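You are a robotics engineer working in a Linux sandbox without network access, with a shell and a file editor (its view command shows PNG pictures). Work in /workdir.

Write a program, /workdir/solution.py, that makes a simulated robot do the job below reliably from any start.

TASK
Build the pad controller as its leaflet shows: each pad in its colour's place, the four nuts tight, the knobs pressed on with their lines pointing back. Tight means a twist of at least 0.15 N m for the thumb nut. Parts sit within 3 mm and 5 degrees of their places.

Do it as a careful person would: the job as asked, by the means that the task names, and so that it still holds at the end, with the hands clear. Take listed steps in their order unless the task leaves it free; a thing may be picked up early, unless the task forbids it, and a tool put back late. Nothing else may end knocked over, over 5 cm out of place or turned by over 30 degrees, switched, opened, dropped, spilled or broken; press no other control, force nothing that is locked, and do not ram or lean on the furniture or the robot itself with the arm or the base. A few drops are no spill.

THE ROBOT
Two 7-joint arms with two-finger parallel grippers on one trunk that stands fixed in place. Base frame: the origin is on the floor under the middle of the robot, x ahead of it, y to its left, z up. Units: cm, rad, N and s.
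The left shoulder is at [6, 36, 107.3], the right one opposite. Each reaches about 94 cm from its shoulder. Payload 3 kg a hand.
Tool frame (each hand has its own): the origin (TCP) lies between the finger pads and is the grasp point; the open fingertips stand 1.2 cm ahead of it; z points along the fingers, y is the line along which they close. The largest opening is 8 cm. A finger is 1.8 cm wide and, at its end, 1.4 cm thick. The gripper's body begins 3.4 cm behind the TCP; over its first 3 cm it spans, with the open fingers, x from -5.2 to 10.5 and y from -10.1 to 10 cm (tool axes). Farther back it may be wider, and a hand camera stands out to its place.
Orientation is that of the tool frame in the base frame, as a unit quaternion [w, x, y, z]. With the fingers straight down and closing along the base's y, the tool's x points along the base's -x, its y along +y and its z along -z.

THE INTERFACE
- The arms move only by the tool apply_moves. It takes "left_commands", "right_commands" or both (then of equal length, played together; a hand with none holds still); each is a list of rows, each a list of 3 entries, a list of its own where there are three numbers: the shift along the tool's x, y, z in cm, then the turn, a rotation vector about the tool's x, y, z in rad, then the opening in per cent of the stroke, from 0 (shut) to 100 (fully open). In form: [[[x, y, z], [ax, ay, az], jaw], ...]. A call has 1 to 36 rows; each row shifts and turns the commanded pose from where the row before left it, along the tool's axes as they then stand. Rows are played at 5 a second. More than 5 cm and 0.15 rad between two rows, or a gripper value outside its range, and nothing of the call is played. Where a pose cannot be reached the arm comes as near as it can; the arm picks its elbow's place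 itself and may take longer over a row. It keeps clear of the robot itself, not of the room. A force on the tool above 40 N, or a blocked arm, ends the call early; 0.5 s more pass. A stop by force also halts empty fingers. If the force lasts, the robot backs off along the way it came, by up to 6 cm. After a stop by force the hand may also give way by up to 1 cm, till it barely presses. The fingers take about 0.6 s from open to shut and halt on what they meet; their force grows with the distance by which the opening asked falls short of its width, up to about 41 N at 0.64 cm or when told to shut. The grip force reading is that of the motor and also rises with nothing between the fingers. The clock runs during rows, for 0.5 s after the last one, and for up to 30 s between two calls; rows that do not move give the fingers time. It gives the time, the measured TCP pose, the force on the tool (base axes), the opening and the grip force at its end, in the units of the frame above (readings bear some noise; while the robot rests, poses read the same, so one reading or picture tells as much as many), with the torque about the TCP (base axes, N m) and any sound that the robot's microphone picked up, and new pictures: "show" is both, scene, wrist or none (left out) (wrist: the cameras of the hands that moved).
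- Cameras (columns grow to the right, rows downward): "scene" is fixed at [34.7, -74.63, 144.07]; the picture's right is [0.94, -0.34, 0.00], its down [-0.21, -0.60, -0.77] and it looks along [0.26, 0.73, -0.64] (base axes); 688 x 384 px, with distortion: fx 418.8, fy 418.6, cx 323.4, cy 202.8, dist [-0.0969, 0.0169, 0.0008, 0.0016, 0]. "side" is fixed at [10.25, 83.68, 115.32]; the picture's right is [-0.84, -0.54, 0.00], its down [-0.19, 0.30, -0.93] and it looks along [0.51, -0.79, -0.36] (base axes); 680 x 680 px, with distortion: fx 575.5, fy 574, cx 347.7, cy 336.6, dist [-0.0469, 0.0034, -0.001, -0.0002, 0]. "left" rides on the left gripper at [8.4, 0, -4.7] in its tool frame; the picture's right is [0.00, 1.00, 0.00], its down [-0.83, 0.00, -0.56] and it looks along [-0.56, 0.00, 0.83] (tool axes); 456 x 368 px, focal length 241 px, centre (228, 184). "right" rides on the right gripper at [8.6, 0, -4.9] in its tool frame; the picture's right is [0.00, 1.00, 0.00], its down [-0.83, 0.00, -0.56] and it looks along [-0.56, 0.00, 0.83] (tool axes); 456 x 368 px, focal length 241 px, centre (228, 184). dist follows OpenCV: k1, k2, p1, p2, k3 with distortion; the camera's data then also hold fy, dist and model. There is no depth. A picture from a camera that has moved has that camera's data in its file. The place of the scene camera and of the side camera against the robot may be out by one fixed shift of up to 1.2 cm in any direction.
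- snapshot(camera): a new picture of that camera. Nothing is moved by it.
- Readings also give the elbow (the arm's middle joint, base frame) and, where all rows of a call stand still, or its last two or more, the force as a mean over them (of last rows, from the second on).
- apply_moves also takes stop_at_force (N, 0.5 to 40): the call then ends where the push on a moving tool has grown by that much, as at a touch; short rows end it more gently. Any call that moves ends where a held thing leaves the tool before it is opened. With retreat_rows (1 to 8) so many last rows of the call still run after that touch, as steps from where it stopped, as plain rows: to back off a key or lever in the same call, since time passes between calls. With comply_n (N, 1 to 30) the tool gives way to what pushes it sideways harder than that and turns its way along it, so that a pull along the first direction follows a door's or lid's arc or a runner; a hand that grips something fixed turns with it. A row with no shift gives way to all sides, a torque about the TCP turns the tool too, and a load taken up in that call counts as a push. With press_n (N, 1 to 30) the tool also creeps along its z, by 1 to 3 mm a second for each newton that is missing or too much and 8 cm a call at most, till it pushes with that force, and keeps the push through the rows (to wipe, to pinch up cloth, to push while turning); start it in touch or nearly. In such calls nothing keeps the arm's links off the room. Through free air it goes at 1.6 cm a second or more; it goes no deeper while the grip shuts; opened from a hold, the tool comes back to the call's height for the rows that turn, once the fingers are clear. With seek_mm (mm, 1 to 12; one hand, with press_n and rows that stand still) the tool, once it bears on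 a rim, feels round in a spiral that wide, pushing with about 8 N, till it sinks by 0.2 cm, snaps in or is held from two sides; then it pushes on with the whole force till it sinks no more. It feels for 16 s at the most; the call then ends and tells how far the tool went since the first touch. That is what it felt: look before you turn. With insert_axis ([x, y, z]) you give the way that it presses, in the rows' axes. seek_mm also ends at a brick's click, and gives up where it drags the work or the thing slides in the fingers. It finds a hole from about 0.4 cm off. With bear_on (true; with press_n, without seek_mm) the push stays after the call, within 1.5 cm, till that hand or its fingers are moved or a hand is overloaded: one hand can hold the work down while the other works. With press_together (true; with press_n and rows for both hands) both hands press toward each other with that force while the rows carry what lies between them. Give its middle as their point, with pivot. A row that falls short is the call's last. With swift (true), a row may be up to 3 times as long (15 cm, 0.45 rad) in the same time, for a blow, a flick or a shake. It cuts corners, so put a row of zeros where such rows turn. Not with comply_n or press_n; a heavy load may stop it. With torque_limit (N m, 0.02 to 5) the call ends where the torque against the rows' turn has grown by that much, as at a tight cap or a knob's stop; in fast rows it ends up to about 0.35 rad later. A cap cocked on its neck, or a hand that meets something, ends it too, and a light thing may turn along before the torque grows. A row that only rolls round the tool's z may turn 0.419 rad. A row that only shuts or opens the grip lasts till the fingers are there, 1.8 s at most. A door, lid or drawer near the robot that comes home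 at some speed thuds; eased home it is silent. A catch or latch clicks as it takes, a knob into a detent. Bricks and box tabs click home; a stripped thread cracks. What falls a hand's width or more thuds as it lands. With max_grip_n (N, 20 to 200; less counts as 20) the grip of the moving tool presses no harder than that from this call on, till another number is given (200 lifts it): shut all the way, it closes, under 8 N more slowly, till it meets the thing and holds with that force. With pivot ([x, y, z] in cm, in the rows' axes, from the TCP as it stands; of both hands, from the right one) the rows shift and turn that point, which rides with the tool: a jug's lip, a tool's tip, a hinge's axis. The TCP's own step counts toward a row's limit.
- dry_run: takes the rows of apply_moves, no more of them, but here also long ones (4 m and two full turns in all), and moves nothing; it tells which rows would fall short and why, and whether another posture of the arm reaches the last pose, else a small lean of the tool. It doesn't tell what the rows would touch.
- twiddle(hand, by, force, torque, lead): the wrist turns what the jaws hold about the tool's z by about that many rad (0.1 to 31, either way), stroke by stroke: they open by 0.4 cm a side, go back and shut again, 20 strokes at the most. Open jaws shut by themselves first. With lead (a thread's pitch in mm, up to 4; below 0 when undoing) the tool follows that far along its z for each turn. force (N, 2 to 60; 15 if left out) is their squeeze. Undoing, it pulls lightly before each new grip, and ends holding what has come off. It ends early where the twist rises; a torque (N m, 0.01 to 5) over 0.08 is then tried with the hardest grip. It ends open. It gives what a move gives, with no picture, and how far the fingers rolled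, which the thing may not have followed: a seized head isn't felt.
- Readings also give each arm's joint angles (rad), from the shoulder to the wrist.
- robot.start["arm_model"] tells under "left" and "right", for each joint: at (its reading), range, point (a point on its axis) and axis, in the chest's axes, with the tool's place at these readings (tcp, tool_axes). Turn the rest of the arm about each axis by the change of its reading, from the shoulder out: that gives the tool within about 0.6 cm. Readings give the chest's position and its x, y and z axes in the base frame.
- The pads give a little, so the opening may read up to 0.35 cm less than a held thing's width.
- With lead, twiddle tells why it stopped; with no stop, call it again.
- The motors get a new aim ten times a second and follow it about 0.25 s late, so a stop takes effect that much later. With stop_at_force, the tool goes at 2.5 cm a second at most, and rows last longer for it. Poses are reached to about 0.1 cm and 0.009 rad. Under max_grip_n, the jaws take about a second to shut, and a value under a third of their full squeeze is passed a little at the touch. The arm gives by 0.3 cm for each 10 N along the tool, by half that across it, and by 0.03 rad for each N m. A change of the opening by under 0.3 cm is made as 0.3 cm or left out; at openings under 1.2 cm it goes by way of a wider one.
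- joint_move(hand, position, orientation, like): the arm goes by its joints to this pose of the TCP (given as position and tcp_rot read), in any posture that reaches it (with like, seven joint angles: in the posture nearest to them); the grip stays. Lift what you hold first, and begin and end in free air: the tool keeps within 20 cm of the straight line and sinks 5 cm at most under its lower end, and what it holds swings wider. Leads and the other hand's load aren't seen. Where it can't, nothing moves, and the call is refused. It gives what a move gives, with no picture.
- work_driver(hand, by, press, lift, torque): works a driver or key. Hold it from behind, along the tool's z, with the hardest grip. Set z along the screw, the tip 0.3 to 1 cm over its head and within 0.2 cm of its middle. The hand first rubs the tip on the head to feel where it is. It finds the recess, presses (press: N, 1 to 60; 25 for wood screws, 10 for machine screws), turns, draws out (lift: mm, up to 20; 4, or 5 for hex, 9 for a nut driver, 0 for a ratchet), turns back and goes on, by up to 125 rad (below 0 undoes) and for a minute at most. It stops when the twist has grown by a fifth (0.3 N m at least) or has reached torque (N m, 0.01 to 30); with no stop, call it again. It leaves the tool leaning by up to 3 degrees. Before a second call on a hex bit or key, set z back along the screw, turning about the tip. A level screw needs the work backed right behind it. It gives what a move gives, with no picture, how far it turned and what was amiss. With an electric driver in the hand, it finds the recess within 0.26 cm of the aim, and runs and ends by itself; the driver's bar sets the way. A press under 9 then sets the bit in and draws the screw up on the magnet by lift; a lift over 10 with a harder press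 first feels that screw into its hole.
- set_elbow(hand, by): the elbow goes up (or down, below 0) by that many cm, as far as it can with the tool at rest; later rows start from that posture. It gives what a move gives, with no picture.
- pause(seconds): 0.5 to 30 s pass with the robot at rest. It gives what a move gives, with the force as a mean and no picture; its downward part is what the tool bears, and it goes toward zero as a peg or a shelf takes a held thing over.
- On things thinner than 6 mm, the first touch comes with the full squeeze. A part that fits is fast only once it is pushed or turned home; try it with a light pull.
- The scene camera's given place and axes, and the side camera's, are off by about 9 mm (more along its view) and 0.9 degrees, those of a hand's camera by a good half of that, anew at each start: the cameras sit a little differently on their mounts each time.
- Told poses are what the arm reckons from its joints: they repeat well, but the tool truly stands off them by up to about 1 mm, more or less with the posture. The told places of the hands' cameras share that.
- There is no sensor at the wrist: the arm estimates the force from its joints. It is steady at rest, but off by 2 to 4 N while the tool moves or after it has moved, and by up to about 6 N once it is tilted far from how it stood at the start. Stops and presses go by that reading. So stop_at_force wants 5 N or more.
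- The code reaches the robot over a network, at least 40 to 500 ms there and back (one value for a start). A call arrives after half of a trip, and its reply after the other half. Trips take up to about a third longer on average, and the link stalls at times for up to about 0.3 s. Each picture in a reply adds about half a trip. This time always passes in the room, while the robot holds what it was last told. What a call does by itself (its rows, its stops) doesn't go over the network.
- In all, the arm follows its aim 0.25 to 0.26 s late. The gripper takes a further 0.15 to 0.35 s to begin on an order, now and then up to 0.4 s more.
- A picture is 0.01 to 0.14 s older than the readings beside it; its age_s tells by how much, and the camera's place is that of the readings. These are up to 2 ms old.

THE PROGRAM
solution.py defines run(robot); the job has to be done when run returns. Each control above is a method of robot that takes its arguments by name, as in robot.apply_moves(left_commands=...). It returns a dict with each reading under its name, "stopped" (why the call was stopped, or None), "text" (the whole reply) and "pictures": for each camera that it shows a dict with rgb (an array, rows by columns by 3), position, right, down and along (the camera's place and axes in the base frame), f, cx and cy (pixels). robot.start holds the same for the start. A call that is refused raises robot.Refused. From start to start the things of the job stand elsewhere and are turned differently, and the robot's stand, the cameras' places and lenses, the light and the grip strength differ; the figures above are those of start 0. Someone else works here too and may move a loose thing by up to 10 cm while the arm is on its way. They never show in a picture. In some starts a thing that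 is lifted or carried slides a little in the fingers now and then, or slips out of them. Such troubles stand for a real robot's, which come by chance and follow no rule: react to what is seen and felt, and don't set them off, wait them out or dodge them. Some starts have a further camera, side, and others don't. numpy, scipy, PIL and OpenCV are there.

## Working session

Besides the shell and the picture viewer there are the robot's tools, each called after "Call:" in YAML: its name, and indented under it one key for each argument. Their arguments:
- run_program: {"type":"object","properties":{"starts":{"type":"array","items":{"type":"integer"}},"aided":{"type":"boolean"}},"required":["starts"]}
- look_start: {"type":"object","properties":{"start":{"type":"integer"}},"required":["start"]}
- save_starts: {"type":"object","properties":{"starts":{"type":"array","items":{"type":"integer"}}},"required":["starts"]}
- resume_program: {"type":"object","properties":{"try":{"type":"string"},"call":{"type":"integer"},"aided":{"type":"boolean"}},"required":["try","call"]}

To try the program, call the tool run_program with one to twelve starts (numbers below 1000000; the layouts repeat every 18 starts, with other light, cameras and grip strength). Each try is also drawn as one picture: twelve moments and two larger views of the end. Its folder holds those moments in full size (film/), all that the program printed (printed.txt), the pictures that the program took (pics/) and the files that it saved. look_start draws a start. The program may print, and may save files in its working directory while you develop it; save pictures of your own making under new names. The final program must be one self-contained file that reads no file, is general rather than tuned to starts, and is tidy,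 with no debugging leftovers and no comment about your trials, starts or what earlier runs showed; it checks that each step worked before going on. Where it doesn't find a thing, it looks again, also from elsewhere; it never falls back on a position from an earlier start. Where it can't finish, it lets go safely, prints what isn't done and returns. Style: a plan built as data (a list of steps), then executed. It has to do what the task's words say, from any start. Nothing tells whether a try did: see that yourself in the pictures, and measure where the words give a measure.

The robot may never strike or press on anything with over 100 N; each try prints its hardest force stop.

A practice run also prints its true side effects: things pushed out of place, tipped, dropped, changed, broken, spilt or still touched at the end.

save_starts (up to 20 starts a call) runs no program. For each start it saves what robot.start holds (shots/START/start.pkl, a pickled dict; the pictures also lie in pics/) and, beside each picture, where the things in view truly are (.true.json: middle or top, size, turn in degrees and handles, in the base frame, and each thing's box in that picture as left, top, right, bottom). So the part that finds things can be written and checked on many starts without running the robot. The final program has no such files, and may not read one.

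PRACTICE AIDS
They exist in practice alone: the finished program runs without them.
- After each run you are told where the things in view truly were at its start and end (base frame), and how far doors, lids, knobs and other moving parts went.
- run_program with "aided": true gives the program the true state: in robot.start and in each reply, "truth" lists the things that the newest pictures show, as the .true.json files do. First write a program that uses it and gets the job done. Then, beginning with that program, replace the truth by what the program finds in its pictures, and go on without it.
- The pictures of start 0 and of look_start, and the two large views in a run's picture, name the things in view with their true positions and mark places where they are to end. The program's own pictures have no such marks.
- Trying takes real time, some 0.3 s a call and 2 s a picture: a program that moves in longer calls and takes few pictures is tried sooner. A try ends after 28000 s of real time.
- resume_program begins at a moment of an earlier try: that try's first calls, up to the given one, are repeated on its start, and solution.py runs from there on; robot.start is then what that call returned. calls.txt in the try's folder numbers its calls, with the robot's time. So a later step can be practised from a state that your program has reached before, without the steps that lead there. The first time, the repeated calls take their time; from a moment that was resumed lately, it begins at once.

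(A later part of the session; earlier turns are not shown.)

```bash
cd /workdir && ls runs/039_start104* && grep -n "STATE" runs/039_*/log.txt | cut -c1-230 && sed -n 1,60p exlib.py
```

```text
calls.txt
debug.pk
film
film.png
log.txt
pics
printed.txt
solution.py
runs/039_start103/log.txt:264: 210 STATE picked true (82.0, [75.0, 76.8], 0) held 82.1 tool -172.9 plate -89.6 w 1.94 T [-0.04, -0.05, -0.17]
runs/039_start103/log.txt:271: 213 STATE over true (-90.0, [79.4, 81.2], 0) held -91.1 tool 15.2 plate -89.6 w 1.94 T [-0.1, -0.09, -0.07]
runs/039_start103/log.txt:280: 220 STATE on true (-89.0, [76.9, 78.7], 0) held -89.6 tool 16.7 plate -89.6 w 1.94 T [-0.01, -0.17, 0.04]
runs/039_start103/log.txt:290: 227 STATE pressed True true (-89.0, [76.8, 78.6], 0) held -89.6 tool 16.7 plate -89.6 w 1.94 T [0.06, -0.22, 0.1]
runs/039_start103/log.txt:295: 231 STATE released true (-89.0, [76.8, 78.6], 0) held None tool 16.7 plate -89.6 w 3.05 T [-0.3, -0.08, -0.17]
runs/039_start103/log.txt:344: 260 STATE picked true (-128.0, [75.0, 76.8], 0) held -128.2 tool -53.2 plate -89.6 w 1.94 T [-0.03, -0.1, -0.02]
runs/039_start103/log.txt:351: 263 STATE over true (-89.0, [79.4, 81.2], 0) held -89.3 tool -14.8 plate -89.5 w 1.94 T [-0.05, -0.01, -0.05]
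runs/039_start103/log.txt:361: 271 STATE on true (-90.0, [76.9, 78.7], 0) held -89.6 tool -15.2 plate -89.5 w 1.94 T [-0.19, -0.05, 0.01]
runs/039_start103/log.txt:373: 280 STATE pressed True true (-90.0, [76.8, 78.6], 0) held -89.5 tool -15.1 plate -89.5 w 1.94 T [-0.15, -0.13, 0.03]
runs/039_start103/log.txt:378: 284 STATE released true (-90.0, [76.8, 78.6], 0) held None tool -15.1 plate -89.5 w 3.05 T [-0.02, -0.04, 0.03]
runs/039_start103/log.txt:392: 292 STATE retaken true (-90.0, [76.8, 78.6], 0) held -90.5 tool 30.3 plate -89.5 w 1.94 T [-0.21, -0.1, -0.09]
runs/039_start103/log.txt:395: 294 STATE twist true (-89.0, [76.8, 78.6], 0) held -87.4 tool 33.4 plate -89.5 w 1.92 T [-0.12, -0.06, -0.21]
runs/039_start103/log.txt:398: 296 STATE twist true (-90.0, [76.8, 78.6], 0) held -84.2 tool 36.6 plate -89.5 w 1.9 T [-0.11, -0.01, -0.12]
runs/039_start103/log.txt:401: 298 STATE twist true (-90.0, [76.8, 78.6], 0) held -80.5 tool 40.2 plate -89.5 w 1.87 T [-0.14, -0.11, -0.21]
runs/039_start103/log.txt:406: 302 STATE released true (-90.0, [76.8, 78.6], 0) held None tool 40.2 plate -89.5 w 2.98 T [-0.18, 0.02, -0.04]
runs/039_start103/log.txt:461: 340 STATE picked true None held -43.9 tool 61.1 plate -89.5 w 1.94 T [-0.2, -0.02, 0.07]
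runs/039_start103/log.txt:468: 343 STATE over true None held -88.7 tool 15.2 plate -89.6 w 1.94 T [-0.15, -0.07, -0.13]
runs/039_start103/log.txt:481: 354 STATE on true None held -89.7 tool 14.3 plate -89.6 w 1.94 T [-0.08, -0.01, -0.01]
runs/039_start103/log.txt:493: 363 STATE pressed True true None held -89.7 tool 14.2 plate -89.6 w 1.92 T [-0.11, -0.04, -0.07]
runs/039_start103/log.txt:498: 367 STATE released true None held None tool 14.2 plate -89.6 w 3.02 T [-0.43, 0.08, -0.06]
runs/039_start103/log.txt:515: 378 STATE retaken true None held -89.9 tool -135.0 plate -89.6 w 1.87 T [-0.07, 0.02, 0.0]
runs/039_start103/log.txt:518: 380 STATE twist true None held -87.3 tool -132.4 plate -89.6 w 1.87 T [-0.09, -0.05, -0.38]
runs/039_start103/log.txt:521: 382 STATE twist true None held -83.8 tool -128.9 plate -89.6 w 1.87 T [-0.15, -0.08, -0.34]
runs/039_start103/log.txt:524: 384 STATE twist true None held -80.3 tool -125.4 plate -89.6 w 1.9 T [-0.09, 0.02, -0.34]
runs/039_start103/log.txt:529: 388 STATE released true None held None tool -124.8 plate -89.6 w 3.0 T [-0.17, -0.1, -0.12]
runs/039_start104/log.txt:250: 201 STATE picked true (-134.0, [74.9, 76.8], 0) held -134.1 tool -29.1 plate -90.4 w 1.94 T [0.09, 0.03, -0.18]
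runs/039_start104/log.txt:257: 204 STATE over true (-91.0, [79.5, 81.3], 0) held -89.9 tool 14.4 plate -90.4 w 1.94 T [0.2, 0.41, -0.04]
runs/039_start104/log.txt:266: 211 STATE on true (-91.0, [76.9, 78.7], 0) held -90.4 tool 13.9 plate -90.4 w 1.94 T [0.25, 0.38, -0.06]
runs/039_start104/log.txt:278: 220 STATE pressed True true (-89.0, [76.8, 78.6], 0) held -90.5 tool 13.8 plate -90.4 w 1.94 T [0.28, 0.24, -0.01]
runs/039_start104/log.txt:283: 224 STATE released true (-90.0, [76.8, 78.6], 0) held None tool 13.8 plate -90.4 w 3.05 T [0.33, 0.21, 0.07]
runs/039_start104/log.txt:329: 254 STATE picked true (102.0, [75.0, 76.8], 0) held 102.0 tool 177.0 plate -90.4 w 1.94 T [0.17, 0.2, -0.01]
runs/039_start104/log.txt:336: 257 STATE over true (-91.0, [79.6, 81.4], 1) held -91.5 tool -15.7 plate -90.4 w 1.94 T [0.09, 0.23, -0.07]
runs/039_start104/log.txt:345: 264 STATE on true (-90.0, [76.9, 78.7], 0) held -90.4 tool -14.6 plate -90.4 w 1.94 T [0.12, 0.33, 0.09]
runs/039_start104/log.txt:361: 277 STATE pressed True true (-100.0, [76.8, 78.6], 0) held -90.2 tool -14.4 plate -90.4 w 1.89 T [-0.09, 0.11, 0.08]
runs/039_start104/log.txt:366: 281 STATE released true (-99.0, [76.8, 78.6], 0) held None tool -14.4 plate -90.4 w 3.0 T [0.1, 0.21, -0.07]
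runs/039_start104/log.txt:380: 289 STATE retaken true (-99.0, [76.8, 78.6], 0) held -100.2 tool -165.1 plate -90.4 w 1.97 T [0.34, 0.12, 0.13]
runs/039_start104/log.txt:383: 291 STATE twist true (-99.0, [76.8, 78.6], 0) held -97.0 tool -161.8 plate -90.4 w 1.97 T [0.02, 0.05, -0.04]
runs/039_start104/log.txt:386: 293 STATE twist true (-99.0, [76.8, 78.6], 0) held -93.6 tool -158.4 plate -90.4 w 1.94 T [0.33, 0.33, -0.04]
runs/039_start104/log.txt:389: 295 STATE twist true (-99.0, [76.8, 78.6], 0) held -90.1 tool -154.9 plate -90.4 w 1.92 T [0.21, 0.42, -0.07]
runs/039_start104/log.txt:394: 299 STATE released true (-99.0, [76.8, 78.6], 0) held None tool -154.9 plate -90.4 w 3.02 T [0.14, 0.35, 0.03]
runs/039_start104/log.txt:447: 336 STATE picked true None held -73.0 tool 32.0 plate -90.4 w 1.94 T [0.21, -0.42, 0.14]
runs/039_start104/log.txt:454: 339 STATE over true None held -88.8 tool 14.8 plate -90.5 w 1.94 T [0.36, -0.22, -0.03]
runs/039_start104/log.txt:465: 348 STATE on true None held -90.5 tool 13.1 plate -90.5 w 1.94 T [0.09, -0.11, 0.06]
runs/039_start104/log.txt:475: 355 STATE pressed True true None held -90.6 tool 13.0 plate -90.5 w 1.94 T [0.15, -0.25, 0.0]
runs/039_start104/log.txt:480: 359 STATE released true None held None tool 13.0 plate -90.5 w 3.05 T [0.02, -0.21, -0.06]
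runs/039_start104/log.txt:494: 367 STATE retaken true None held -90.8 tool 134.7 plate -90.5 w 1.86 T [0.3, -0.14, -0.04]
runs/039_start104/log.txt:497: 369 STATE twist true None held -87.5 tool 138.1 plate -90.5 w 1.89 T [0.07, -0.15, -0.16]
runs/039_start104/log.txt:500: 371 STATE twist true None held -84.4 tool 141.1 plate -90.5 w 1.89 T [0.06, -0.13, -0.09]
runs/039_start104/log.txt:503: 373 STATE twist true None held -80.8 tool 144.7 plate -90.5 w 1.92 T [0.11, -0.32, -0.15]
runs/039_start104/log.txt:508: 377 STATE released true None held None tool 145.2 plate -90.5 w 3.02 T [0.27, -0.15, 0.12]
runs/039_start110/log.txt:309: 246 STATE picked true None held 102.3 tool -152.7 plate -90.2 w 1.93 T [-0.02, -0.13, 0.06]
runs/039_start110/log.txt:316: 249 STATE over true None held -91.1 tool 14.9 plate -89.7 w 1.93 T [-0.05, 0.11, 0.05]
runs/039_start110/log.txt:329: 260 STATE on true None held -89.6 tool 16.4 plate -89.7 w 1.93 T [-0.15, -0.23, 0.12]
runs/039_start110/log.txt:341: 269 STATE pressed True true None held -89.6 tool 16.4 plate -89.7 w 1.93 T [0.07, -0.11, 0.14]
runs/039_start110/log.txt:346: 273 STATE released true None held None tool 16.4 plate -89.7 w 3.02 T [-0.11, -0.19, -0.04]
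runs/039_start110/log.txt:370: 286 STATE picked true (-108.0, [75.0, 76.8], 0) held -108.0 tool -33.0 plate -89.7 w 1.93 T [0.21, -0.03, 0.11]
runs/039_start110/log.txt:377: 289 STATE over true (-90.0, [79.4, 81.2], 0) held -89.7 tool -14.5 plate -89.7 w 1.93 T [-0.14, -0.05, 0.32]
runs/039_start110/log.txt:390: 300 STATE on true (-90.0, [76.9, 78.8], 1) held -89.7 tool -14.5 plate -89.7 w 1.93 T [0.02, -0.08, 0.25]
runs/039_start110/log.txt:402: 309 STATE pressed True true (-90.0, [76.8, 78.6], 0) held -89.5 tool -14.3 plate -89.7 w 1.93 T [-0.07, -0.11, 0.21]
runs/039_start110/log.txt:407: 313 STATE released true (-90.0, [76.8, 78.6], 0) held None tool -14.4 plate -89.7 w 3.02 T [0.15, -0.08, 0.05]
runs/039_start110/log.txt:421: 321 STATE retaken true (-90.0, [76.8, 78.6], 0) held -89.9 tool -30.1 plate -89.7 w 1.93 T [-0.01, -0.1, 0.23]
runs/039_start110/log.txt:424: 323 STATE twist true (-89.0, [76.8, 78.6], 0) held -87.3 tool -27.5 plate -89.7 w 1.93 T [0.19, -0.3, -0.06]
runs/039_start110/log.txt:427: 325 STATE twist true (-89.0, [76.8, 78.6], 0) held -83.4 tool -23.7 plate -89.7 w 1.94 T [-0.08, -0.02, -0.15]
runs/039_start110/log.txt:430: 327 STATE twist true (-90.0, [76.8, 78.6], 0) held -79.7 tool -19.9 plate -89.7 w 1.94 T [0.28, -0.17, -0.13]
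runs/039_start110/log.txt:435: 331 STATE released true (-90.0, [76.8, 78.6], 0) held None tool -19.9 plate -89.7 w 3.04 T [-0.03, -0.02, 0.19]
runs/039_start110/log.txt:460: 345 STATE picked true (-70.0, [75.0, 76.8], 0) held -70.2 tool 34.8 plate -89.7 w 1.93 T [-0.16, -0.1, -0.03]
runs/039_start110/log.txt:467: 348 STATE over true (-89.0, [79.5, 81.3], 0) held -88.3 tool 15.2 plate -90.2 w 1.93 T [-0.42, -0.02, -0.07]
runs/039_start110/log.txt:477: 356 STATE on true (-91.0, [76.9, 78.7], 0) held -90.2 tool 13.3 plate -90.2 w 1.93 T [-0.12, -0.01, 0.0]
runs/039_start110/log.txt:489: 365 STATE pressed True true (-91.0, [76.8, 78.6], 0) held -90.2 tool 13.3 plate -90.2 w 1.93 T [-0.18, -0.24, 0.1]
runs/039_start110/log.txt:494: 369 STATE released true (-91.0, [76.8, 78.6], 0) held None tool 13.3 plate -90.2 w 3.02 T [-0.1, -0.1, -0.04]
runs/039_start110/log.txt:508: 377 STATE retaken true (-91.0, [76.8, 78.6], 0) held -90.8 tool 14.9 plate -90.2 w 1.93 T [-0.01, 0.0, 0.11]
runs/039_start110/log.txt:511: 379 STATE twist true (-90.0, [76.8, 78.6], 0) held -87.8 tool 17.9 plate -90.2 w 1.93 T [-0.2, 0.03, -0.29]
runs/039_start110/log.txt:514: 381 STATE twist true (-90.0, [76.8, 78.6], 0) held -84.6 tool 21.1 plate -90.2 w 1.94 T [-0.32, 0.16, -0.23]
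runs/039_start110/log.txt:517: 383 STATE twist true (-90.0, [76.8, 78.6], 0) held -81.0 tool 24.7 plate -90.2 w 1.94 T [-0.27, 0.15, -0.22]
runs/039_start110/log.txt:522: 387 STATE released true (-91.0, [76.8, 78.6], 0) held None tool 25.2 plate -90.2 w 3.04 T [-0.26, -0.14, -0.13]


# ---- debugging
import pickle,sys,traceback,time
np.set_printoptions(suppress=True,precision=3,linewidth=200)
LOG=open('log.txt','w');CALL=[0];PICS={};STATE={}
def log(*a): print(f'{CALL[0]:4d}',*a,file=LOG,flush=True)
def ps(T): return f'[{T[0,3]:.3f} {T[1,3]:.3f} {T[2,3]:.3f} y{yaw_of(T):.3f} t{T[0,2]:.3f} {T[1,2]:.3f}]'
class Spy:
    def __init__(s,r): s.r=r;s.start=r.start;s.Refused=r.Refused
    def __getattr__(s,n):
        def f(**k):
            CALL[0]+=1;r=getattr(s.r,n)(**k);STATE['reply']=r
            if r.get('truth'): STATE['truth']=r['truth']
            if r.get('stopped') or r.get('sound'): log('  STOP',n,r.get('stopped'),r.get('sound'))
            for l in r['text'].split('\n'):
                if not any(l.startswith(w) for w in ('time_s','left_','right_','chest','left joints','right joints','truth','stopped','stops so')) and n!='twiddle' and l.strip(): log('  TEXT',l[:220])
            if n=='twiddle': log('  twiddle',r['text'][r['text'].find('fingers rolled'):].replace('\n','; ')[:200],r[k['hand']+'_position'],r[k['hand']+'_joint angles'][6],r[k['hand']+'_torque'])
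            return r
        return f
_picture=Hand.picture
def picture(h):
    p=_picture(h);tag=sys._getframe(1).f_code.co_name+'<'+sys._getframe(2).f_code.co_name
    PICS[CALL[0]]=dict(hand=h.name,tool=p.tool,opening=p.opening,error=h.lens.error.copy(),gains=h.lens.gains.copy(),tag=tag,load=h.load and tuple(h.load),truth=h.reply.get('truth'))
    p.call=CALL[0];log('  pic',h.name,tag,ps(p.tool));return p
Hand.picture=picture
_fit=fit
def fit(shape,pose,pictures,*a,**k):
    f=_fit(shape,pose,pictures,*a,**k);fr=sys._getframe(1)
    while fr.f_code.co_name.startswith('<') or fr.f_code.co_name in('fit_part','best_of'): fr=fr.f_back
    if fr.f_code.co_name not in('sightings','pick','examine','fit_any_way','check_in_hand'): log('  fit',fr.f_code.co_name,'' if callable(shape) else len(shape),ps(f.pose),'d',(f.pose-pose)[:3,3],f'{wrap(yaw_of(f.pose)-yaw_of(pose)):.3f} share {f.share:.2f} {f.count}')
    return f
_play=Hand.play
def play(h,*a,**k):
    try: return _play(h,*a,**k)
    finally:
        n=sys._getframe(1).f_code.co_name
        if n!='picture':
            if n=='go': n=sys._getframe(2).f_code.co_name
            m=-h.miss(a[-1]);log('    mv',h.name[0],n,h.pose[:3,3].round(2),'e',m[:3].round(2),m[3:].round(3),'F',h.force,'w',h.width,'g',h.reply[h.name+'_gripper_force'],'q',' '.join(f'{q:.1f}' for q in h.joints))
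Hand.play=play
def trace(cls,name):
    f=getattr(cls,name)
    def g(self,*a,**k):
        sh=lambda x: x.name if isinstance(x,Hand) else f'{x.name}{ps(x.pose)}?{x.doubts}' if isinstance(x,Part) else ps(x) if getattr(x,'shape',0)==(4,4) else x
        log('>',name,*map(sh,a));return f(self,*a,**k)
    setattr(cls,name,g)
for n in 'examine pick set_aside measure drag pick_sheet bring_over retrieve locate_sheet put_back fit_on ease_down draw_out'.split(): trace(Builder,n)
for n in ('wiggle','unwind','press','tug'): trace(Hand,n)
_fpart=fit_part
def fit_part(part,*a,**k):
    f=_fpart(part,*a,**k);n=sys._getframe(1).f_code.co_name
    if n in('pick','sits','examine'): log('  part',n,part.name,ps(f.pose),'d',(f.pose-part.pose)[:3,3],f'{wrap(yaw_of(f.pose)-yaw_of(part.pose)):.3f} share {f.share:.2f} {f.count}',tr(part.name,f.pose))
    return f
def tr(name,pose):
    T=[t for t in STATE.get('truth',[]) if name in t['name'] and 'centre' in t]
    t=min(T,key=lambda t:apart(t['centre'],pose[:3,3]),default=None)
    return '' if t is None else f"true {np.array(t['centre']).round(2)} {t.get('yaw')} tilt {t.get('tilt')} {t.get('foot_top_z')}"
_faw=fit_any_way
def fit_any_way(part,pictures,*g):
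```

```bash
cd /workdir && cat src/f_moves.py
```

```text
# ---------------------------------------------------------------- looking, fetching and carrying

Choice = namedtuple("Choice", "cost pose opening width", defaults=[None])  # width: of what a grip is to close on
SURVEY = [(55, 42, -0.45), (55, 12, -0.45), (68, 12, 0), (70, 42, 0)]  # x, y (towards the hand's side) and lean
SECOND_SURVEY = [(47, 27, -0.5), (58, -3, -0.3), (74, 27, 0.1), (62, 55, -0.3)]
LEANS = (0, 0.15, 0.3, 0.38, -0.15, -0.3, -0.45, -0.6, -0.75)  # below 0, the camera is on the upper side
STEEP_LEANS = (0.5, -0.9, -1.05)  # for turning a part over
GRIP_HEIGHT = 0.58  # of the fingertips over a part's foot: clear of a pad's flange and of its pocket's rim


def load_solid(load):
    """Points of what a hand holds, in the tool's frame."""
    if load.name in KINDS:
        return Part(load.name, load.pose).solid()
    return carry(load.pose, corners(*(np.linspace(-half, half, 9) for half in SHEET), (-0.2,)))


def grips(part, tips):
    """Ways to take a part with the fingertips that high over what it lies on; the nearer to its axis, the better."""
    kind, axis, ground = KINDS[part.name], part.pose[:3, 2], part.solid()[:, 2].min()
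    upward = axis / axis[2] if abs(axis[2]) > 0.6 else np.array([0, 0, 1])
    spins = around(4 if part.name in PADS else 24 if part.upright else 48)
    ways = -np.stack([np.cos(spins), np.sin(spins)], axis=1) @ part.pose[:3, :2].T
    spans = [(spin, way, kind.width) for spin, way in zip(spins, ways) if abs(way[2]) < abs(ways[:, 2]).min() + 0.03]
    spans += [(0, side * axis, kind.height) for side in (-1, 1) if abs(axis[2]) < 0.25]
    rooms = {1.7: 0, 0.9: 0.5}  # between the open fingers and the part, and their costs
    if part.name in PADS and part.upright:
        rooms[0.2] = 1 if part.snags else 2.7
    for (spin, way, width), lean, room, raised in product(spans, LEANS, rooms, (0, 0.4)):
        height = ground + min(tips + raised, kind.height - 0.65) + 0.55 * np.cos(lean) + 0.9 * abs(np.sin(lean))
        pose = tool_pose(part.place + max(0, height - part.place[2]) * upward, np.arctan2(-way[0], way[1]), lean)
        slant = np.arccos(np.clip(-pose[:3, 2] @ axis, -1, 1))
        if part.upright:
            askew = abs(wrap(spin)) if part.name == "knob" else 0
            cost = (3 + slant if lean else 0) + (2 if askew > 0.3 else askew)
        else:
            cost = 4 * slant + (2 + abs(lean)) * (width != kind.width) + 2 * (slant > 2 and lean < 0)
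        cost += rooms[room] + 2 * raised + 3 * sum(abs(pose[:3, 1] @ snag) > 0.9 for snag in part.snags)
        yield Choice(cost, nudged(pose, [0, 0, 0.55 - TIP, 0, 0, 0]), width + room, width)


class Worker:
    def __init__(self, robot):
        self.hands = [Hand(robot, "left"), Hand(robot, "right")]
        self.scene = Scene()
        self.safe = None  # where parts may be set down
        self.kept_clear = np.zeros(BENCH.places.shape[:2], bool)
        self.mistaken = []  # the parts that weren't there on a closer look

    def other(self, hand):
        return self.hands[1 - self.hands.index(hand)]

    def nearest_hand(self, place):
        return min(self.hands, key=lambda hand: apart(hand.shoulder, place))

    def hand_for(self, place):
        """Of the hands that reach a place, the one that is nearer to it now; else that with the nearer shoulder."""
        hands = [hand for hand in self.hands if hand.reaches(place)] or [self.nearest_hand(place)]
        return min(hands, key=lambda hand: apart(hand.pose[:3, 3], place))

    def choose(self, hand, choices, relief=None):
        """Of the choices, the cheapest once strain, crowding and the wrist's turn are counted in."""
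        relief, yaw = relief or self.scene.relief(), hand.split(hand.aim)[6]
        best = Choice(np.inf, None, None)
        for choice in sorted(choices, key=lambda choice: choice.cost):
            if choice.cost >= best.cost:
                break
            cost = choice.cost + 10 * hand.strain(choice.pose) + 0.03 * abs(hand.split(choice.pose)[6] - yaw)
            if cost < best.cost:
                crowding = relief.crowding([choice.pose], choice.opening)[0]
                cost += crowding * (3 + 4 * crowding)
                best = min(best, choice._replace(cost=cost), key=lambda choice: choice.cost)
        return best

    def route(self, hand, goal):
        """The lowest way to the goal that is clear."""
        relief = self.scene.relief(hand.load and hand.load.name)
        start, load, best = hand.aim, hand.load and load_solid(hand.load), (np.inf, None)
        for lift, bend in product((0, 1.5, 3, 5, 8, 30), (0, 9, 18)):
            cost = 0.03 * lift + 0.01 * bend
            if cost < best[0]:
                low = max(start[2, 3], goal[2, 3])
                top = max(low, min(low + lift, TABLE + 31))
                route = [moved(pose, [-back, 0, top - pose[2, 3]])
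                         for pose, back in ((start, 0), (hand.between(start, goal, 0.5), bend), (goal, 0))] + [goal]
                way = list(hand.way(route, 1.5))
                cost += (relief.crowding(way, max(hand.jaw, hand.width), load, 0.7) ** 2).sum()
                cost += sum(max(0, hand.strain(pose) - 2) for pose in way[::4])
                best = min(best, (cost, route), key=lambda pair: pair[0])
        return best[1]

    def travel(self, hand, goal, alone=True):
        """Goes to the goal once the other hand has made room; from a fresh posture where the arm can't follow."""
        if alone:
            self.park(self.other(hand))
        step = 2.5 if hand.load else 3.5
        if hand.load or not hand.is_wound():
            with suppress(Shortfall):
                return hand.go(*self.route(hand, goal), step=step)
        hand.unwind()
        hand.go(*self.route(hand, goal), step=step)

    def park(self, hand):
        if np.linalg.norm(hand.miss(hand.home)[:3]) > 2:
            self.travel(hand, hand.home, alone=False)

    def look(self, hand, target, distance=24, lean=-0.6, yaw=None):
        """A picture of the target, from straight above unless another lean is asked for or needed."""
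        hand.jaw, firm = 8.0, 0.1 if yaw is None else 1.0
        yaw = hand.split(hand.aim)[6] if yaw is None else yaw
        views = [Choice(firm * abs(wrap(turned)) + 4 * more, view_pose(target, distance, yaw + turned, lean + more), 8)
                 for turned, more in product(around(16), (0, 0.2, 0.4, 0.6))]
        self.travel(hand, self.choose(hand, views).pose)
        return hand.picture()

    def sweep(self, views):
        """Pictures of the whole table."""
        pictures = []
        for hand in self.hands:
            self.park(self.other(hand))
            self.park(hand)
            hand.jaw = 8.0
            for x, y, lean in views:
                hand.go(tool_pose([x, y * hand.side, TABLE + 30], 0, lean))
                pictures.append(hand.picture())
            hand.go(hand.home)
        return pictures

    def choose_part(self, name, target):
        """The part of that name which is best taken to the target, and the hand for it."""
        def doubts(part):
            return part.doubts and part.doubts + sum(part.is_near(other, 2) for other in self.mistaken)

        def cost(pair):
            hand, part = pair
            detour = 25 * (not hand.reaches(part.pose[:3, 3])) + 12 * (not hand.reaches(target))
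            return (detour + 100 * doubts(part) + apart(part.place, target) + 0.05 * apart(hand.pose[:3, 3], part.place)
                    + 2 * max(0, apart(hand.shoulder, part.place) - 76))

        for views, most in ((None, 1), (SURVEY, 2), (SECOND_SURVEY, 4)):
            if views:
                self.scene.note(self.sweep(views))
            parts = [part for part in self.scene.loose if part.name == name and doubts(part) <= most
                     and BENCH.read(BENCH.clearance(self.safe), part.place) < 18]
            if parts:
                return min(product(self.hands, parts), key=cost)
        raise Trouble(f"no {called(name)} is to be found")

    def examine(self, hand, part):
        """Looks at a part from above, and from more sides if it is in doubt; whether it is there."""
        scene = self.scene
        pictures, earlier = [self.look(hand, part.place)], scene.loose
        scene.note(pictures)
        if part not in scene.loose:
            for other in scene.loose:
                if other not in earlier and other.is_near(part, 12):
                    other.doubts = max(1, other.doubts - 1)
            return False
        if part.doubts or fit_part(part, pictures).share < 0.6:
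            yaw = hand.easy_yaw(part.place)
            pictures += [self.look(hand, part.place, 18, 0, yaw + turned) for turned in (-2.0, 0, 2.0)]
            masks = [scene.masks(picture)[part.name] for picture in pictures]
            found = fit_any_way(part, pictures, masks, scene.ground(part.place))
            if found.share < 0.55 or scene.is_mounted(Part(part.name, found.pose)):
                scene.loose.remove(part)
                return False
            part.pose, part.doubts = found.pose, 1
            if part.upright and abs(found.pose[2, 3] - TABLE) < 0.2:
                part.pose, part.doubts = level_pose(*found.pose[:2, 3], TABLE, yaw_of(found.pose)), 0
        return True

    def pick(self, hand, part, tips=GRIP_HEIGHT):
        grip = self.choose(hand, grips(part, tips if part.upright else 0.25), self.scene.relief(part))
        hand.jaw = grip.opening
        self.travel(hand, nudged(grip.pose, [0, 0, -3.5, 0, 0, 0]))
        found = fit_part(part, [hand.picture()], (8, 6, 4, 3, 2))
        seen = Part(part.name, found.pose)
        if found.share < 0.35 or not part.is_near(seen, 0.7):
            part.doubts = 1
            raise Trouble(f"the {called(part.name)} isn't as it was seen")
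        turned = wrap(yaw_of(found.pose) - yaw_of(part.pose)) * (part.upright and part.name != "nut")
        pose, part.pose = swung(grip.pose, np.r_[seen.place - part.place, 0, 0, turned]), found.pose
        hand.go(nudged(pose, [0, 0, -2.2, 0, 0, 0]), step=1.5)
        arrived = hand.play(pose, step=0.5, rest=1, stop_at_force=12) or hand.pose[2, 3] < pose[2, 3] + 0.3
        for radius in (0.15, 0.3):
            if not arrived and pose[2, 2] < -0.99:
                hand.lower(pose)
                hand.wiggle(pose, radius, 0.02)
                arrived = hand.lower(pose) < 0.3
        if arrived:
            hand.set_jaw(0, max_grip_n=20 if part.name in PADS else 200)
        if not arrived or abs(hand.width - grip.width) > (0.5 if part.doubts else 0.3):
            hand.release(max(grip.opening, grip.width + 0.7))
            part.doubts, part.snags = 1, (*part.snags, pose[:3, 1])
            self.draw_out(hand, part)
            raise Trouble(f"the fingers didn't close on the {called(part.name)}")
        self.scene.loose.remove(part)
        held = inverse(pose) @ part.pose
        held[[0, 2], 3] = (inverse(hand.pose) @ part.pose)[[0, 2], 3]
        hand.load = Load(part.name, held, hand.width)
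        if not hand.play(moved(hand.aim, [0, 0, 1]), step=0.5, slack=0.33):
            hand.play(moved(hand.aim, [0, 0, -0.6]), step=0.3)
            hand.release(grip.opening)
            raise Trouble(f"the {called(part.name)} doesn't come away")

    def draw_out(self, hand, part):
        """Where a part lies hemmed in on the table, lays the shut fingertips on it and slides it into the open."""
        relief, heights = self.scene.relief(part), part.solid()[:, 2]
        if heights.min() > TABLE + 0.5 or relief.clearance(part.place[None])[0] > 3.5:
            return
        ways = [3.5 * turn([0, 0, angle])[:, 0] for angle in around(16)]
        way = max(ways, key=lambda way: relief.clearance(part.place + np.outer([0.2, 0.5, 1], way)).sum())
        top = np.r_[part.place[:2], heights.max() + TIP]
        touches = [Choice(3 * share, tool_pose(top + share * way, yaw), 0)
                   for share, yaw in product((0, 0.12, 0.24), around(24))]
        hand.jaw, pose = 0.0, self.choose(hand, touches, relief).pose
        self.travel(hand, moved(pose, [0, 0, 1.5]))
        if abs(hand.lower(moved(pose, [0, 0, -0.8])) - 0.8) < 0.4:
            hand.play(moved(hand.aim, way), step=0.35, rest=1)
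            part.pose = moved(part.pose, 0.75 * way)
        hand.release(0.0)

    def free_spot(self, hand, receiver):
        """A place on the table with room for the fingers, near the hand and best within the receiver's reach."""
        room = BENCH.clearance((self.scene.relief().heights > 0) | self.kept_clear)
        costs = np.linalg.norm(BENCH.places - hand.pose[:2, 3], axis=-1) + 25 * np.maximum(0, 4.6 - room)
        costs += 4 * np.maximum(0, 13 - BENCH.clearance(self.scene.relief().heights > 4)) + 1000 * ~self.safe
        if tilt_of(hand.pose @ hand.load.pose) > 1:  # it may tumble
            costs += 6 * np.maximum(0, 5 - BENCH.clearance(~self.safe))
        for arm, weight in ((hand, 30), (receiver, 8), (self.other(receiver), 0.5)):
            costs += weight * np.maximum(0, np.linalg.norm(BENCH.places - arm.shoulder[:2], axis=-1) - 74.5)
        return np.r_[BENCH.places.reshape(-1, 2)[costs.argmin()], TABLE]

    def set_aside(self, hand, receiver):
        """Puts the held part on the table, as upright as can be, and so that the receiver can take it."""
        spot, load = self.free_spot(hand, receiver), hand.load
        lowest = np.vstack([load_solid(load), corners((-0.9, 0.9), (-2.4, 2.4), (TIP + 0.15,))])
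        overturned = np.pi - 0.12 - np.arctan2(KINDS[load.name].radius, KINDS[load.name].height / 2)
        outward, choices = unit(spot[:2] - hand.shoulder[:2]), []
        for yaw, lean in product(around(24), LEANS + STEEP_LEANS):
            pose = tool_pose(spot, yaw, lean)
            part = Part(load.name, pose @ load.pose)
            cost = 8 * tilt_of(part.pose) + 12 * (tilt_of(part.pose) > overturned)
            cost += 30 * max(0, pose[:2, 2] @ outward - 0.6)  # the wrist would hang low
            cost += load.name == "knob" and abs(wrap(yaw_of(part.pose) + np.pi / 2 - receiver.easy_yaw(spot))) > 2.2
            pose = moved(pose, [*(spot - part.place)[:2], TABLE - carry(pose, lowest)[:, 2].min()])
            choices += [Choice(cost + 4.5 * gap, moved(pose, [0, 0, gap]), hand.width + 1)
                        for gap in (0, 0.7, 1.4, 2.1)]
        pose = self.choose(hand, choices).pose
        self.travel(hand, moved(pose, [0, 0, 1.6]))
        hand.lower(moved(pose, [0, 0, -0.1]), 0.35)
        part = Part(load.name, hand.pose @ load.pose)
        yaw, doubts = yaw_of(part.pose), int(tilt_of(part.pose) > 0.1)
        self.scene.loose.append(Part(load.name, level_pose(*spot, yaw), doubts))
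        hand.release(hand.width + 1)

    def fetch(self, name, target, tips=GRIP_HEIGHT):
        """Takes up a part in a grip that suits the target, setting it down on the way where that is needed."""
        for _ in range(14):
            hand, part = self.choose_part(name, target)
            if not self.examine(hand, part):
                self.mistaken.append(part)
                continue
            self.pick(hand, part, tips if hand.reaches(target) else GRIP_HEIGHT)
            held = hand.load.pose
            square_on = held[2, 2] < -0.995 and (name != "knob" or held[0, 1] < -0.95)
            if square_on and hand.reaches(target) and not part.doubts:
                return hand
            self.set_aside(hand, hand if hand.reaches(target) else self.other(hand))
        raise Trouble(f"no {called(name)} could be taken up as it is needed")

    def retrieve(self, hand, name, place):
        """Looks for a part that has fallen near this place, and sets it aside unless it stands free on the table."""
        scene, tried = self.scene, [part for part in self.scene.loose if not part.doubts]
        for distance, lean, yaw in ((26, -0.6, None), (26, -0.1, 1.5), (26, -0.1, -1.5)):
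            scene.note([self.look(hand, [*place[:2], TABLE + 2], distance, lean, yaw and hand.easy_yaw(place) + yaw)])
            parts = [part for part in scene.loose
                     if part.name == name and part not in tried and apart(part.place, place) < 25]
            for part in sorted(parts, key=lambda part: 10 * part.doubts + apart(part.place, place))[:3]:
                tried.append(part)
                hand = self.hand_for(part.place)
                if not self.examine(hand, part):
                    continue
                if spot := scene.pin_under(part):
                    scene.loose.remove(part)
                    scene.mounted[spot] = Part(name, part.pose)
                elif part.doubts or scene.is_on_base(part.place, 2):
                    self.pick(hand, part)
                    self.set_aside(hand, hand)
                return
```

```bash
cd /workdir && for r in 104 103 110; do echo == $r; grep -E "> press|mv . press|mv . ease_off|TEXT|STOP" runs/039_start$r/log.txt | awk '$1>205' | cut -c1-130 | sed -n 1,45p; done | cut -c1-125 | head -100
```

```text
== 104
 211 > press 29
 212     mv l ease_off [71.06  3.23 78.77] e [-0.01  0.02  0.01] [-0.001 -0.001 -0.   ] F [ 0.5  0.6 -0.5] w 1.94 g 25.8 q 0.
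 213     mv l press [71.06  3.22 78.76] e [-0.01  0.01  0.2 ] [-0.    -0.003 -0.   ] F [-1.1  1.3  2.6] w 1.94 g 25.7 q 0.4 0
 214     mv l press [71.06  3.2  78.75] e [-0.01 -0.01  0.39] [-0.    -0.003 -0.   ] F [-2.9  2.3  6.4] w 1.94 g 26.0 q 0.4 0
 215     mv l press [71.06  3.2  78.75] e [-0.01 -0.01  0.59] [-0.    -0.003 -0.   ] F [-5.   3.5 10.2] w 1.94 g 26.0 q 0.4 0
 216     mv l press [71.06  3.2  78.74] e [-0.01 -0.01  0.78] [-0.    -0.003 -0.   ] F [-7.1  4.5 13.9] w 1.94 g 26.2 q 0.4 0
 217     mv l press [71.09  3.19 78.65] e [ 0.02 -0.02  0.89] [-0.    -0.005 -0.   ] F [-7.8  4.4 16.1] w 1.94 g 26.1 q 0.4 0
 218   TEXT heard: snap
 218     mv l press [71.11  3.22 78.49] e [0.04 0.01 0.93] [ 0.002 -0.005 -0.002] F [-7.9  3.8 17.9] w 1.94 g 26.0 q 0.4 0.9 
 219     mv l ease_off [71.1   3.23 78.5 ] e [0.03 0.02 0.01] [-0.    -0.003 -0.002] F [ 0.5 -1.3  0.1] w 1.94 g 26.2 q 0.4 0
 264 > press 29
 265     mv l ease_off [71.   -1.98 78.77] e [ 0.07 -0.04 -0.  ] [0.    0.001 0.   ] F [-0.1 -0.9  1.1] w 1.94 g 26.3 q 0.7 1
 266     mv l press [71.   -1.98 78.77] e [ 0.07 -0.04  0.2 ] [0.    0.001 0.   ] F [-1.5  0.1  4.3] w 1.94 g 25.8 q 0.7 1.0 
 267     mv l press [71.   -1.98 78.76] e [ 0.07 -0.04  0.39] [0.    0.001 0.   ] F [-3.7  1.3  8.1] w 1.94 g 26.0 q 0.7 1.0 
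 268     mv l press [71.   -1.98 78.76] e [ 0.07 -0.04  0.59] [-0.    -0.001  0.   ] F [-5.3  2.3 11.5] w 1.94 g 25.9 q 0.7 1
 269     mv l press [71.   -1.98 78.75] e [ 0.07 -0.04  0.78] [-0.002 -0.003  0.   ] F [-5.1  1.1 14.3] w 1.94 g 26.3 q 0.7 1
 270     mv l press [71.02 -1.98 78.72] e [ 0.09 -0.04  0.95] [-0.003 -0.005  0.   ] F [-6.4  2.1 17.4] w 1.94 g 26.2 q 0.7 1
 271     mv l press [71.04 -2.03 78.54] e [ 0.11 -0.09  0.97] [-0.001 -0.007  0.   ] F [-5.6  1.5 16.2] w 1.92 g 25.8 q 0.7 1
 272     mv l press [71.08 -2.02 78.43] e [ 0.15 -0.08  1.06] [-0.003 -0.007  0.   ] F [-5.4  2.  17.9] w 1.92 g 26.5 q 0.7 1
 273     mv l press [71.13 -2.04 78.28] e [ 0.2  -0.1   1.11] [-0.003 -0.007  0.   ] F [-6.1  3.2 19.2] w 1.92 g 25.5 q 0.7 1
 274     mv l press [71.16 -2.04 78.2 ] e [ 0.23 -0.1   1.23] [-0.003 -0.009  0.   ] F [-3.7  1.9 19.4] w 1.89 g 26.2 q 0.7 1
 275   TEXT heard: snap
 275     mv l press [71.14 -2.   78.09] e [ 0.21 -0.06  1.32] [-0.005 -0.011  0.002] F [-5.1  3.6 19.6] w 1.89 g 26.1 q 0.7 1
 276     mv l ease_off [71.08 -1.94 78.11] e [0.15 0.   0.02] [-0.001 -0.005  0.004] F [ 2.6  0.  -0.7] w 1.89 g 25.8 q 0.7 1
 348 > press 29
 349     mv r ease_off [71.   -7.24 78.7 ] e [-0.01 -0.01  0.01] [ 0.001 -0.003 -0.   ] F [2.1 0.7 5.1] w 1.94 g 25.8 q 0.1 0
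 350     mv r press [71.03 -7.22 78.7 ] e [0.02 0.01 0.21] [ 0.001 -0.003 -0.   ] F [1.7 0.3 7. ] w 1.94 g 25.9 q 0.1 0.9 0.4
 351     mv r press [71.06 -7.21 78.69] e [0.05 0.02 0.4 ] [ 0.001 -0.003 -0.   ] F [-0.4 -0.6 10.6] w 1.94 g 25.9 q 0.1 0.9 
 352     mv r press [71.06 -7.21 78.68] e [0.05 0.02 0.59] [ 0.001 -0.003 -0.   ] F [ 0.3 -0.6 13.7] w 1.94 g 25.7 q 0.1 0.9 
 353   TEXT heard: snap
 353     mv r press [71.03 -7.21 78.57] e [0.02 0.02 0.68] [ 0.001 -0.003 -0.002] F [-2.2 -1.9 16.3] w 1.94 g 26.2 q 0.1 0.9 
 354     mv r ease_off [70.98 -7.23 78.57] e [-0.03 -0.   -0.  ] [ 0.001 -0.003 -0.002] F [2.3 0.6 5.3] w 1.94 g 26.1 q 0.1 0
== 103
 220 > press 29
 221     mv l ease_off [63.52  3.25 78.69] e [ 0.02  0.01 -0.  ] [ 0.    -0.001 -0.   ] F [-2.4  0.9  4.1] w 1.94 g 31.4 q 2.
 222     mv l press [63.52  3.25 78.69] e [0.02 0.01 0.2 ] [ 0.    -0.001 -0.   ] F [-3.1  1.6  6.2] w 1.94 g 31.2 q 2.8 -1.2
 223     mv l press [63.52  3.25 78.68] e [0.02 0.01 0.39] [ 0.    -0.003 -0.   ] F [-4.4  2.7 10.3] w 1.94 g 31.2 q 2.8 -1.2
 224     mv l press [63.53  3.24 78.66] e [0.03 0.   0.57] [ 0.    -0.003 -0.   ] F [-5.8  3.9 14.7] w 1.94 g 31.0 q 2.8 -1.2
 225   TEXT heard: snap
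 225     mv l press [63.51  3.27 78.58] e [0.01 0.03 0.69] [ 0.    -0.003 -0.   ] F [-6.4  4.2 16.3] w 1.94 g 31.3 q 2.8 -1.2
 226     mv l ease_off [63.51  3.27 78.59] e [0.01 0.03 0.01] [ 0.    -0.003 -0.   ] F [-2.7  1.   4.4] w 1.94 g 30.7 q 2.8 -
 271 > press 29
 272     mv l ease_off [63.5  -1.95 78.76] e [-0.01  0.01 -0.  ] [ 0.002  0.001 -0.001] F [-1.4  2.1  2. ] w 1.94 g 31.0 q 0.
 273     mv l press [63.52 -1.97 78.76] e [ 0.01 -0.01  0.2 ] [-0.    -0.001 -0.001] F [-1.1  1.9  3.7] w 1.94 g 30.4 q 0.2 0
 274     mv l press [63.52 -1.97 78.75] e [ 0.01 -0.01  0.39] [-0.    -0.001 -0.001] F [-2.8  3.2  7.7] w 1.94 g 31.6 q 0.2 0
 275     mv l press [63.54 -1.98 78.75] e [ 0.03 -0.02  0.59] [-0.    -0.001 -0.001] F [-4.3  4.4 11.6] w 1.94 g 31.2 q 0.2 0
 276     mv l press [63.55 -1.99 78.74] e [ 0.04 -0.03  0.78] [-0.    -0.003  0.001] F [-6.2  5.8 15.4] w 1.94 g 31.1 q 0.2 0
 277     mv l press [63.56 -2.   78.74] e [ 0.05 -0.04  0.98] [ 0.002 -0.003  0.001] F [-8.5  7.4 19.5] w 1.94 g 31.3 q 0.2 0
 278   TEXT heard: snap
 278     mv l press [63.52 -1.99 78.63] e [ 0.01 -0.03  1.07] [ 0.002 -0.003  0.001] F [-10.2   8.3  21.7] w 1.94 g 30.8 q 0.
 279     mv l ease_off [63.52 -1.99 78.63] e [ 0.01 -0.03 -0.  ] [ 0.002 -0.001  0.001] F [-1.9  1.9  1.9] w 1.94 g 30.7 q 0.
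 354 > press 29
 355     mv l ease_off [63.62 -7.12 78.82] e [0.03 0.02 0.01] [0.001 0.    0.002] F [-1.7  0.9  1. ] w 1.94 g 31.3 q -2.0 -1.
 356     mv l press [63.62 -7.13 78.81] e [0.03 0.01 0.2 ] [-0.001 -0.002 -0.   ] F [-2.9  1.7  4.6] w 1.94 g 31.1 q -2.0 -1.
 357     mv l press [63.62 -7.15 78.8 ] e [ 0.03 -0.01  0.39] [-0.001 -0.002 -0.   ] F [-4.5  2.7  8.3] w 1.94 g 31.2 q -2.0 
 358     mv l press [63.62 -7.21 78.8 ] e [ 0.03 -0.07  0.59] [-0.001 -0.002 -0.   ] F [-6.2  4.  12.2] w 1.94 g 30.9 q -2.0 
 359     mv l press [63.62 -7.21 78.79] e [ 0.03 -0.07  0.78] [-0.003 -0.002 -0.   ] F [-8.3  3.9 15.9] w 1.94 g 30.6 q -2.0 
 360     mv l press [63.62 -7.21 78.79] e [ 0.03 -0.07  0.98] [-0.003 -0.002 -0.   ] F [-9.9  5.1 19.8] w 1.94 g 31.3 q -2.0 
 361   TEXT heard: snap
 361     mv l press [63.66 -7.17 78.7 ] e [ 0.07 -0.03  1.09] [-0.006 -0.007 -0.   ] F [-8.1  5.4 22.9] w 1.94 g 31.1 q -2.0 
 362     mv l ease_off [63.61 -7.15 78.64] e [ 0.02 -0.01 -0.06] [-0.004 -0.007 -0.   ] F [-1.6  1.5  1.3] w 1.92 g 31.2 q -2
== 110
 260 > press 29
 261     mv l ease_off [64.   -6.89 78.76] e [0.06 0.02 0.01] [-0.002  0.001 -0.   ] F [-1.1  1.4  2.6] w 1.93 g 44.3 q 0.5 0
 262     mv l press [64.02 -6.89 78.75] e [0.08 0.02 0.2 ] [-0.002  0.001  0.002] F [-1.6  2.   5.6] w 1.93 g 44.2 q 0.5 0.9 
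 263     mv l press [64.02 -6.89 78.75] e [0.08 0.02 0.4 ] [-0.004 -0.001  0.002] F [-0.4  2.9  9. ] w 1.93 g 44.2 q 0.5 0.9 
 264     mv l press [64.02 -6.89 78.74] e [0.08 0.02 0.59] [-0.004 -0.001  0.002] F [-1.9  4.1 12.5] w 1.93 g 44.0 q 0.5 0.9 
 265     mv l press [64.02 -6.9  78.73] e [0.08 0.01 0.78] [-0.004 -0.001  0.002] F [-3.7  5.4 16.1] w 1.93 g 43.9 q 0.5 0.9 
 266     mv l press [64.03 -6.9  78.72] e [0.09 0.01 0.97] [-0.003 -0.003  0.002] F [-4.5  6.  17.8] w 1.93 g 43.8 q 0.5 0.9 
 267   TEXT heard: snap
 267     mv l press [64.01 -6.88 78.62] e [0.07 0.03 1.07] [-0.002 -0.001  0.002] F [-6.3  7.6 21. ] w 1.93 g 44.1 q 0.5 0.9 
 268     mv l ease_off [64.   -6.88 78.62] e [ 0.06  0.03 -0.  ] [ 0.    -0.     0.002] F [-0.1  3.3  3.4] w 1.93 g 43.6 q 0.
 300 > press 29
 301     mv l ease_off [ 63.92 -12.11  78.73] e [-0.    0.05  0.01] [-0.002 -0.001 -0.   ] F [-1.8  1.3  2.8] w 1.93 g 44.0 q
 302     mv l press [ 63.93 -12.12  78.72] e [0.01 0.04 0.2 ] [-0.002 -0.001 -0.   ] F [-2.9  2.5  6. ] w 1.93 g 43.7 q 0.5 1
 303     mv l press [ 63.93 -12.12  78.71] e [0.01 0.04 0.39] [-0.002 -0.001 -0.   ] F [-4.7  3.9  9.6] w 1.93 g 44.1 q 0.5 1
 304     mv l press [ 63.93 -12.12  78.71] e [0.01 0.04 0.59] [-0.002 -0.001 -0.   ] F [-6.5  5.3 13.1] w 1.93 g 43.7 q 0.5 1
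 305     mv l press [ 63.94 -12.12  78.7 ] e [0.02 0.04 0.78] [-0.002 -0.001 -0.   ] F [-7.8  6.6 16.7] w 1.93 g 44.2 q 0.5 1
 306     mv l press [ 63.95 -12.12  78.69] e [0.03 0.04 0.97] [-0.002 -0.001  0.002] F [-9.7  8.  20.3] w 1.93 g 44.0 q 0.5 1
 307   TEXT heard: snap
 307     mv l press [ 63.95 -12.11  78.61] e [0.03 0.05 1.09] [ 0.002 -0.001  0.002] F [-11.1  10.4  22.5] w 1.93 g 43.8 q 0.
 308     mv l ease_off [ 63.95 -12.1   78.61] e [ 0.03  0.06 -0.  ] [0.003 0.001 0.004] F [-1.9  3.6  3.2] w 1.93 g 44.3 q 0.
 356 > press 29
 357     mv r ease_off [ 63.94 -17.26  78.76] e [-0.03  0.02 -0.01] [0.001 0.001 0.   ] F [-0.5 -0.3  0.3] w 1.93 g 43.6 q -0
 358     mv r press [ 63.98 -17.25  78.76] e [0.01 0.03 0.19] [-0.001  0.001  0.   ] F [-1.7 -1.1  4.8] w 1.93 g 44.5 q -0.2 
 359     mv r press [ 63.98 -17.24  78.75] e [0.01 0.04 0.38] [-0.001  0.001  0.   ] F [-3.7 -1.8  9.1] w 1.93 g 44.5 q -0.2 
 360     mv r press [ 63.99 -17.22  78.74] e [0.02 0.06 0.57] [-0.001  0.001  0.002] F [-5.5 -2.5 13.5] w 1.93 g 44.3 q -0.2 
 361     mv r press [ 63.99 -17.21  78.74] e [0.02 0.07 0.77] [-0.001 -0.001  0.002] F [-6.4 -2.9 15.8] w 1.93 g 43.8 q -0.2 
 362     mv r press [ 63.99 -17.19  78.73] e [0.02 0.09 0.96] [-0.001 -0.003  0.   ] F [-8.2 -3.7 20.3] w 1.93 g 44.1 q -0.2 
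 363   TEXT heard: snap
 363     mv r press [ 63.98 -17.22  78.66] e [0.01 0.06 1.09] [-0.001 -0.005  0.   ] F [-8.5 -2.9 22.6] w 1.93 g 44.0 q -0.2 
 364     mv r ease_off [ 63.98 -17.22  78.66] e [ 0.01  0.06 -0.  ] [-0.001 -0.001  0.   ] F [-1.  -0.5  0.8] w 1.93 g 44.0 q
```

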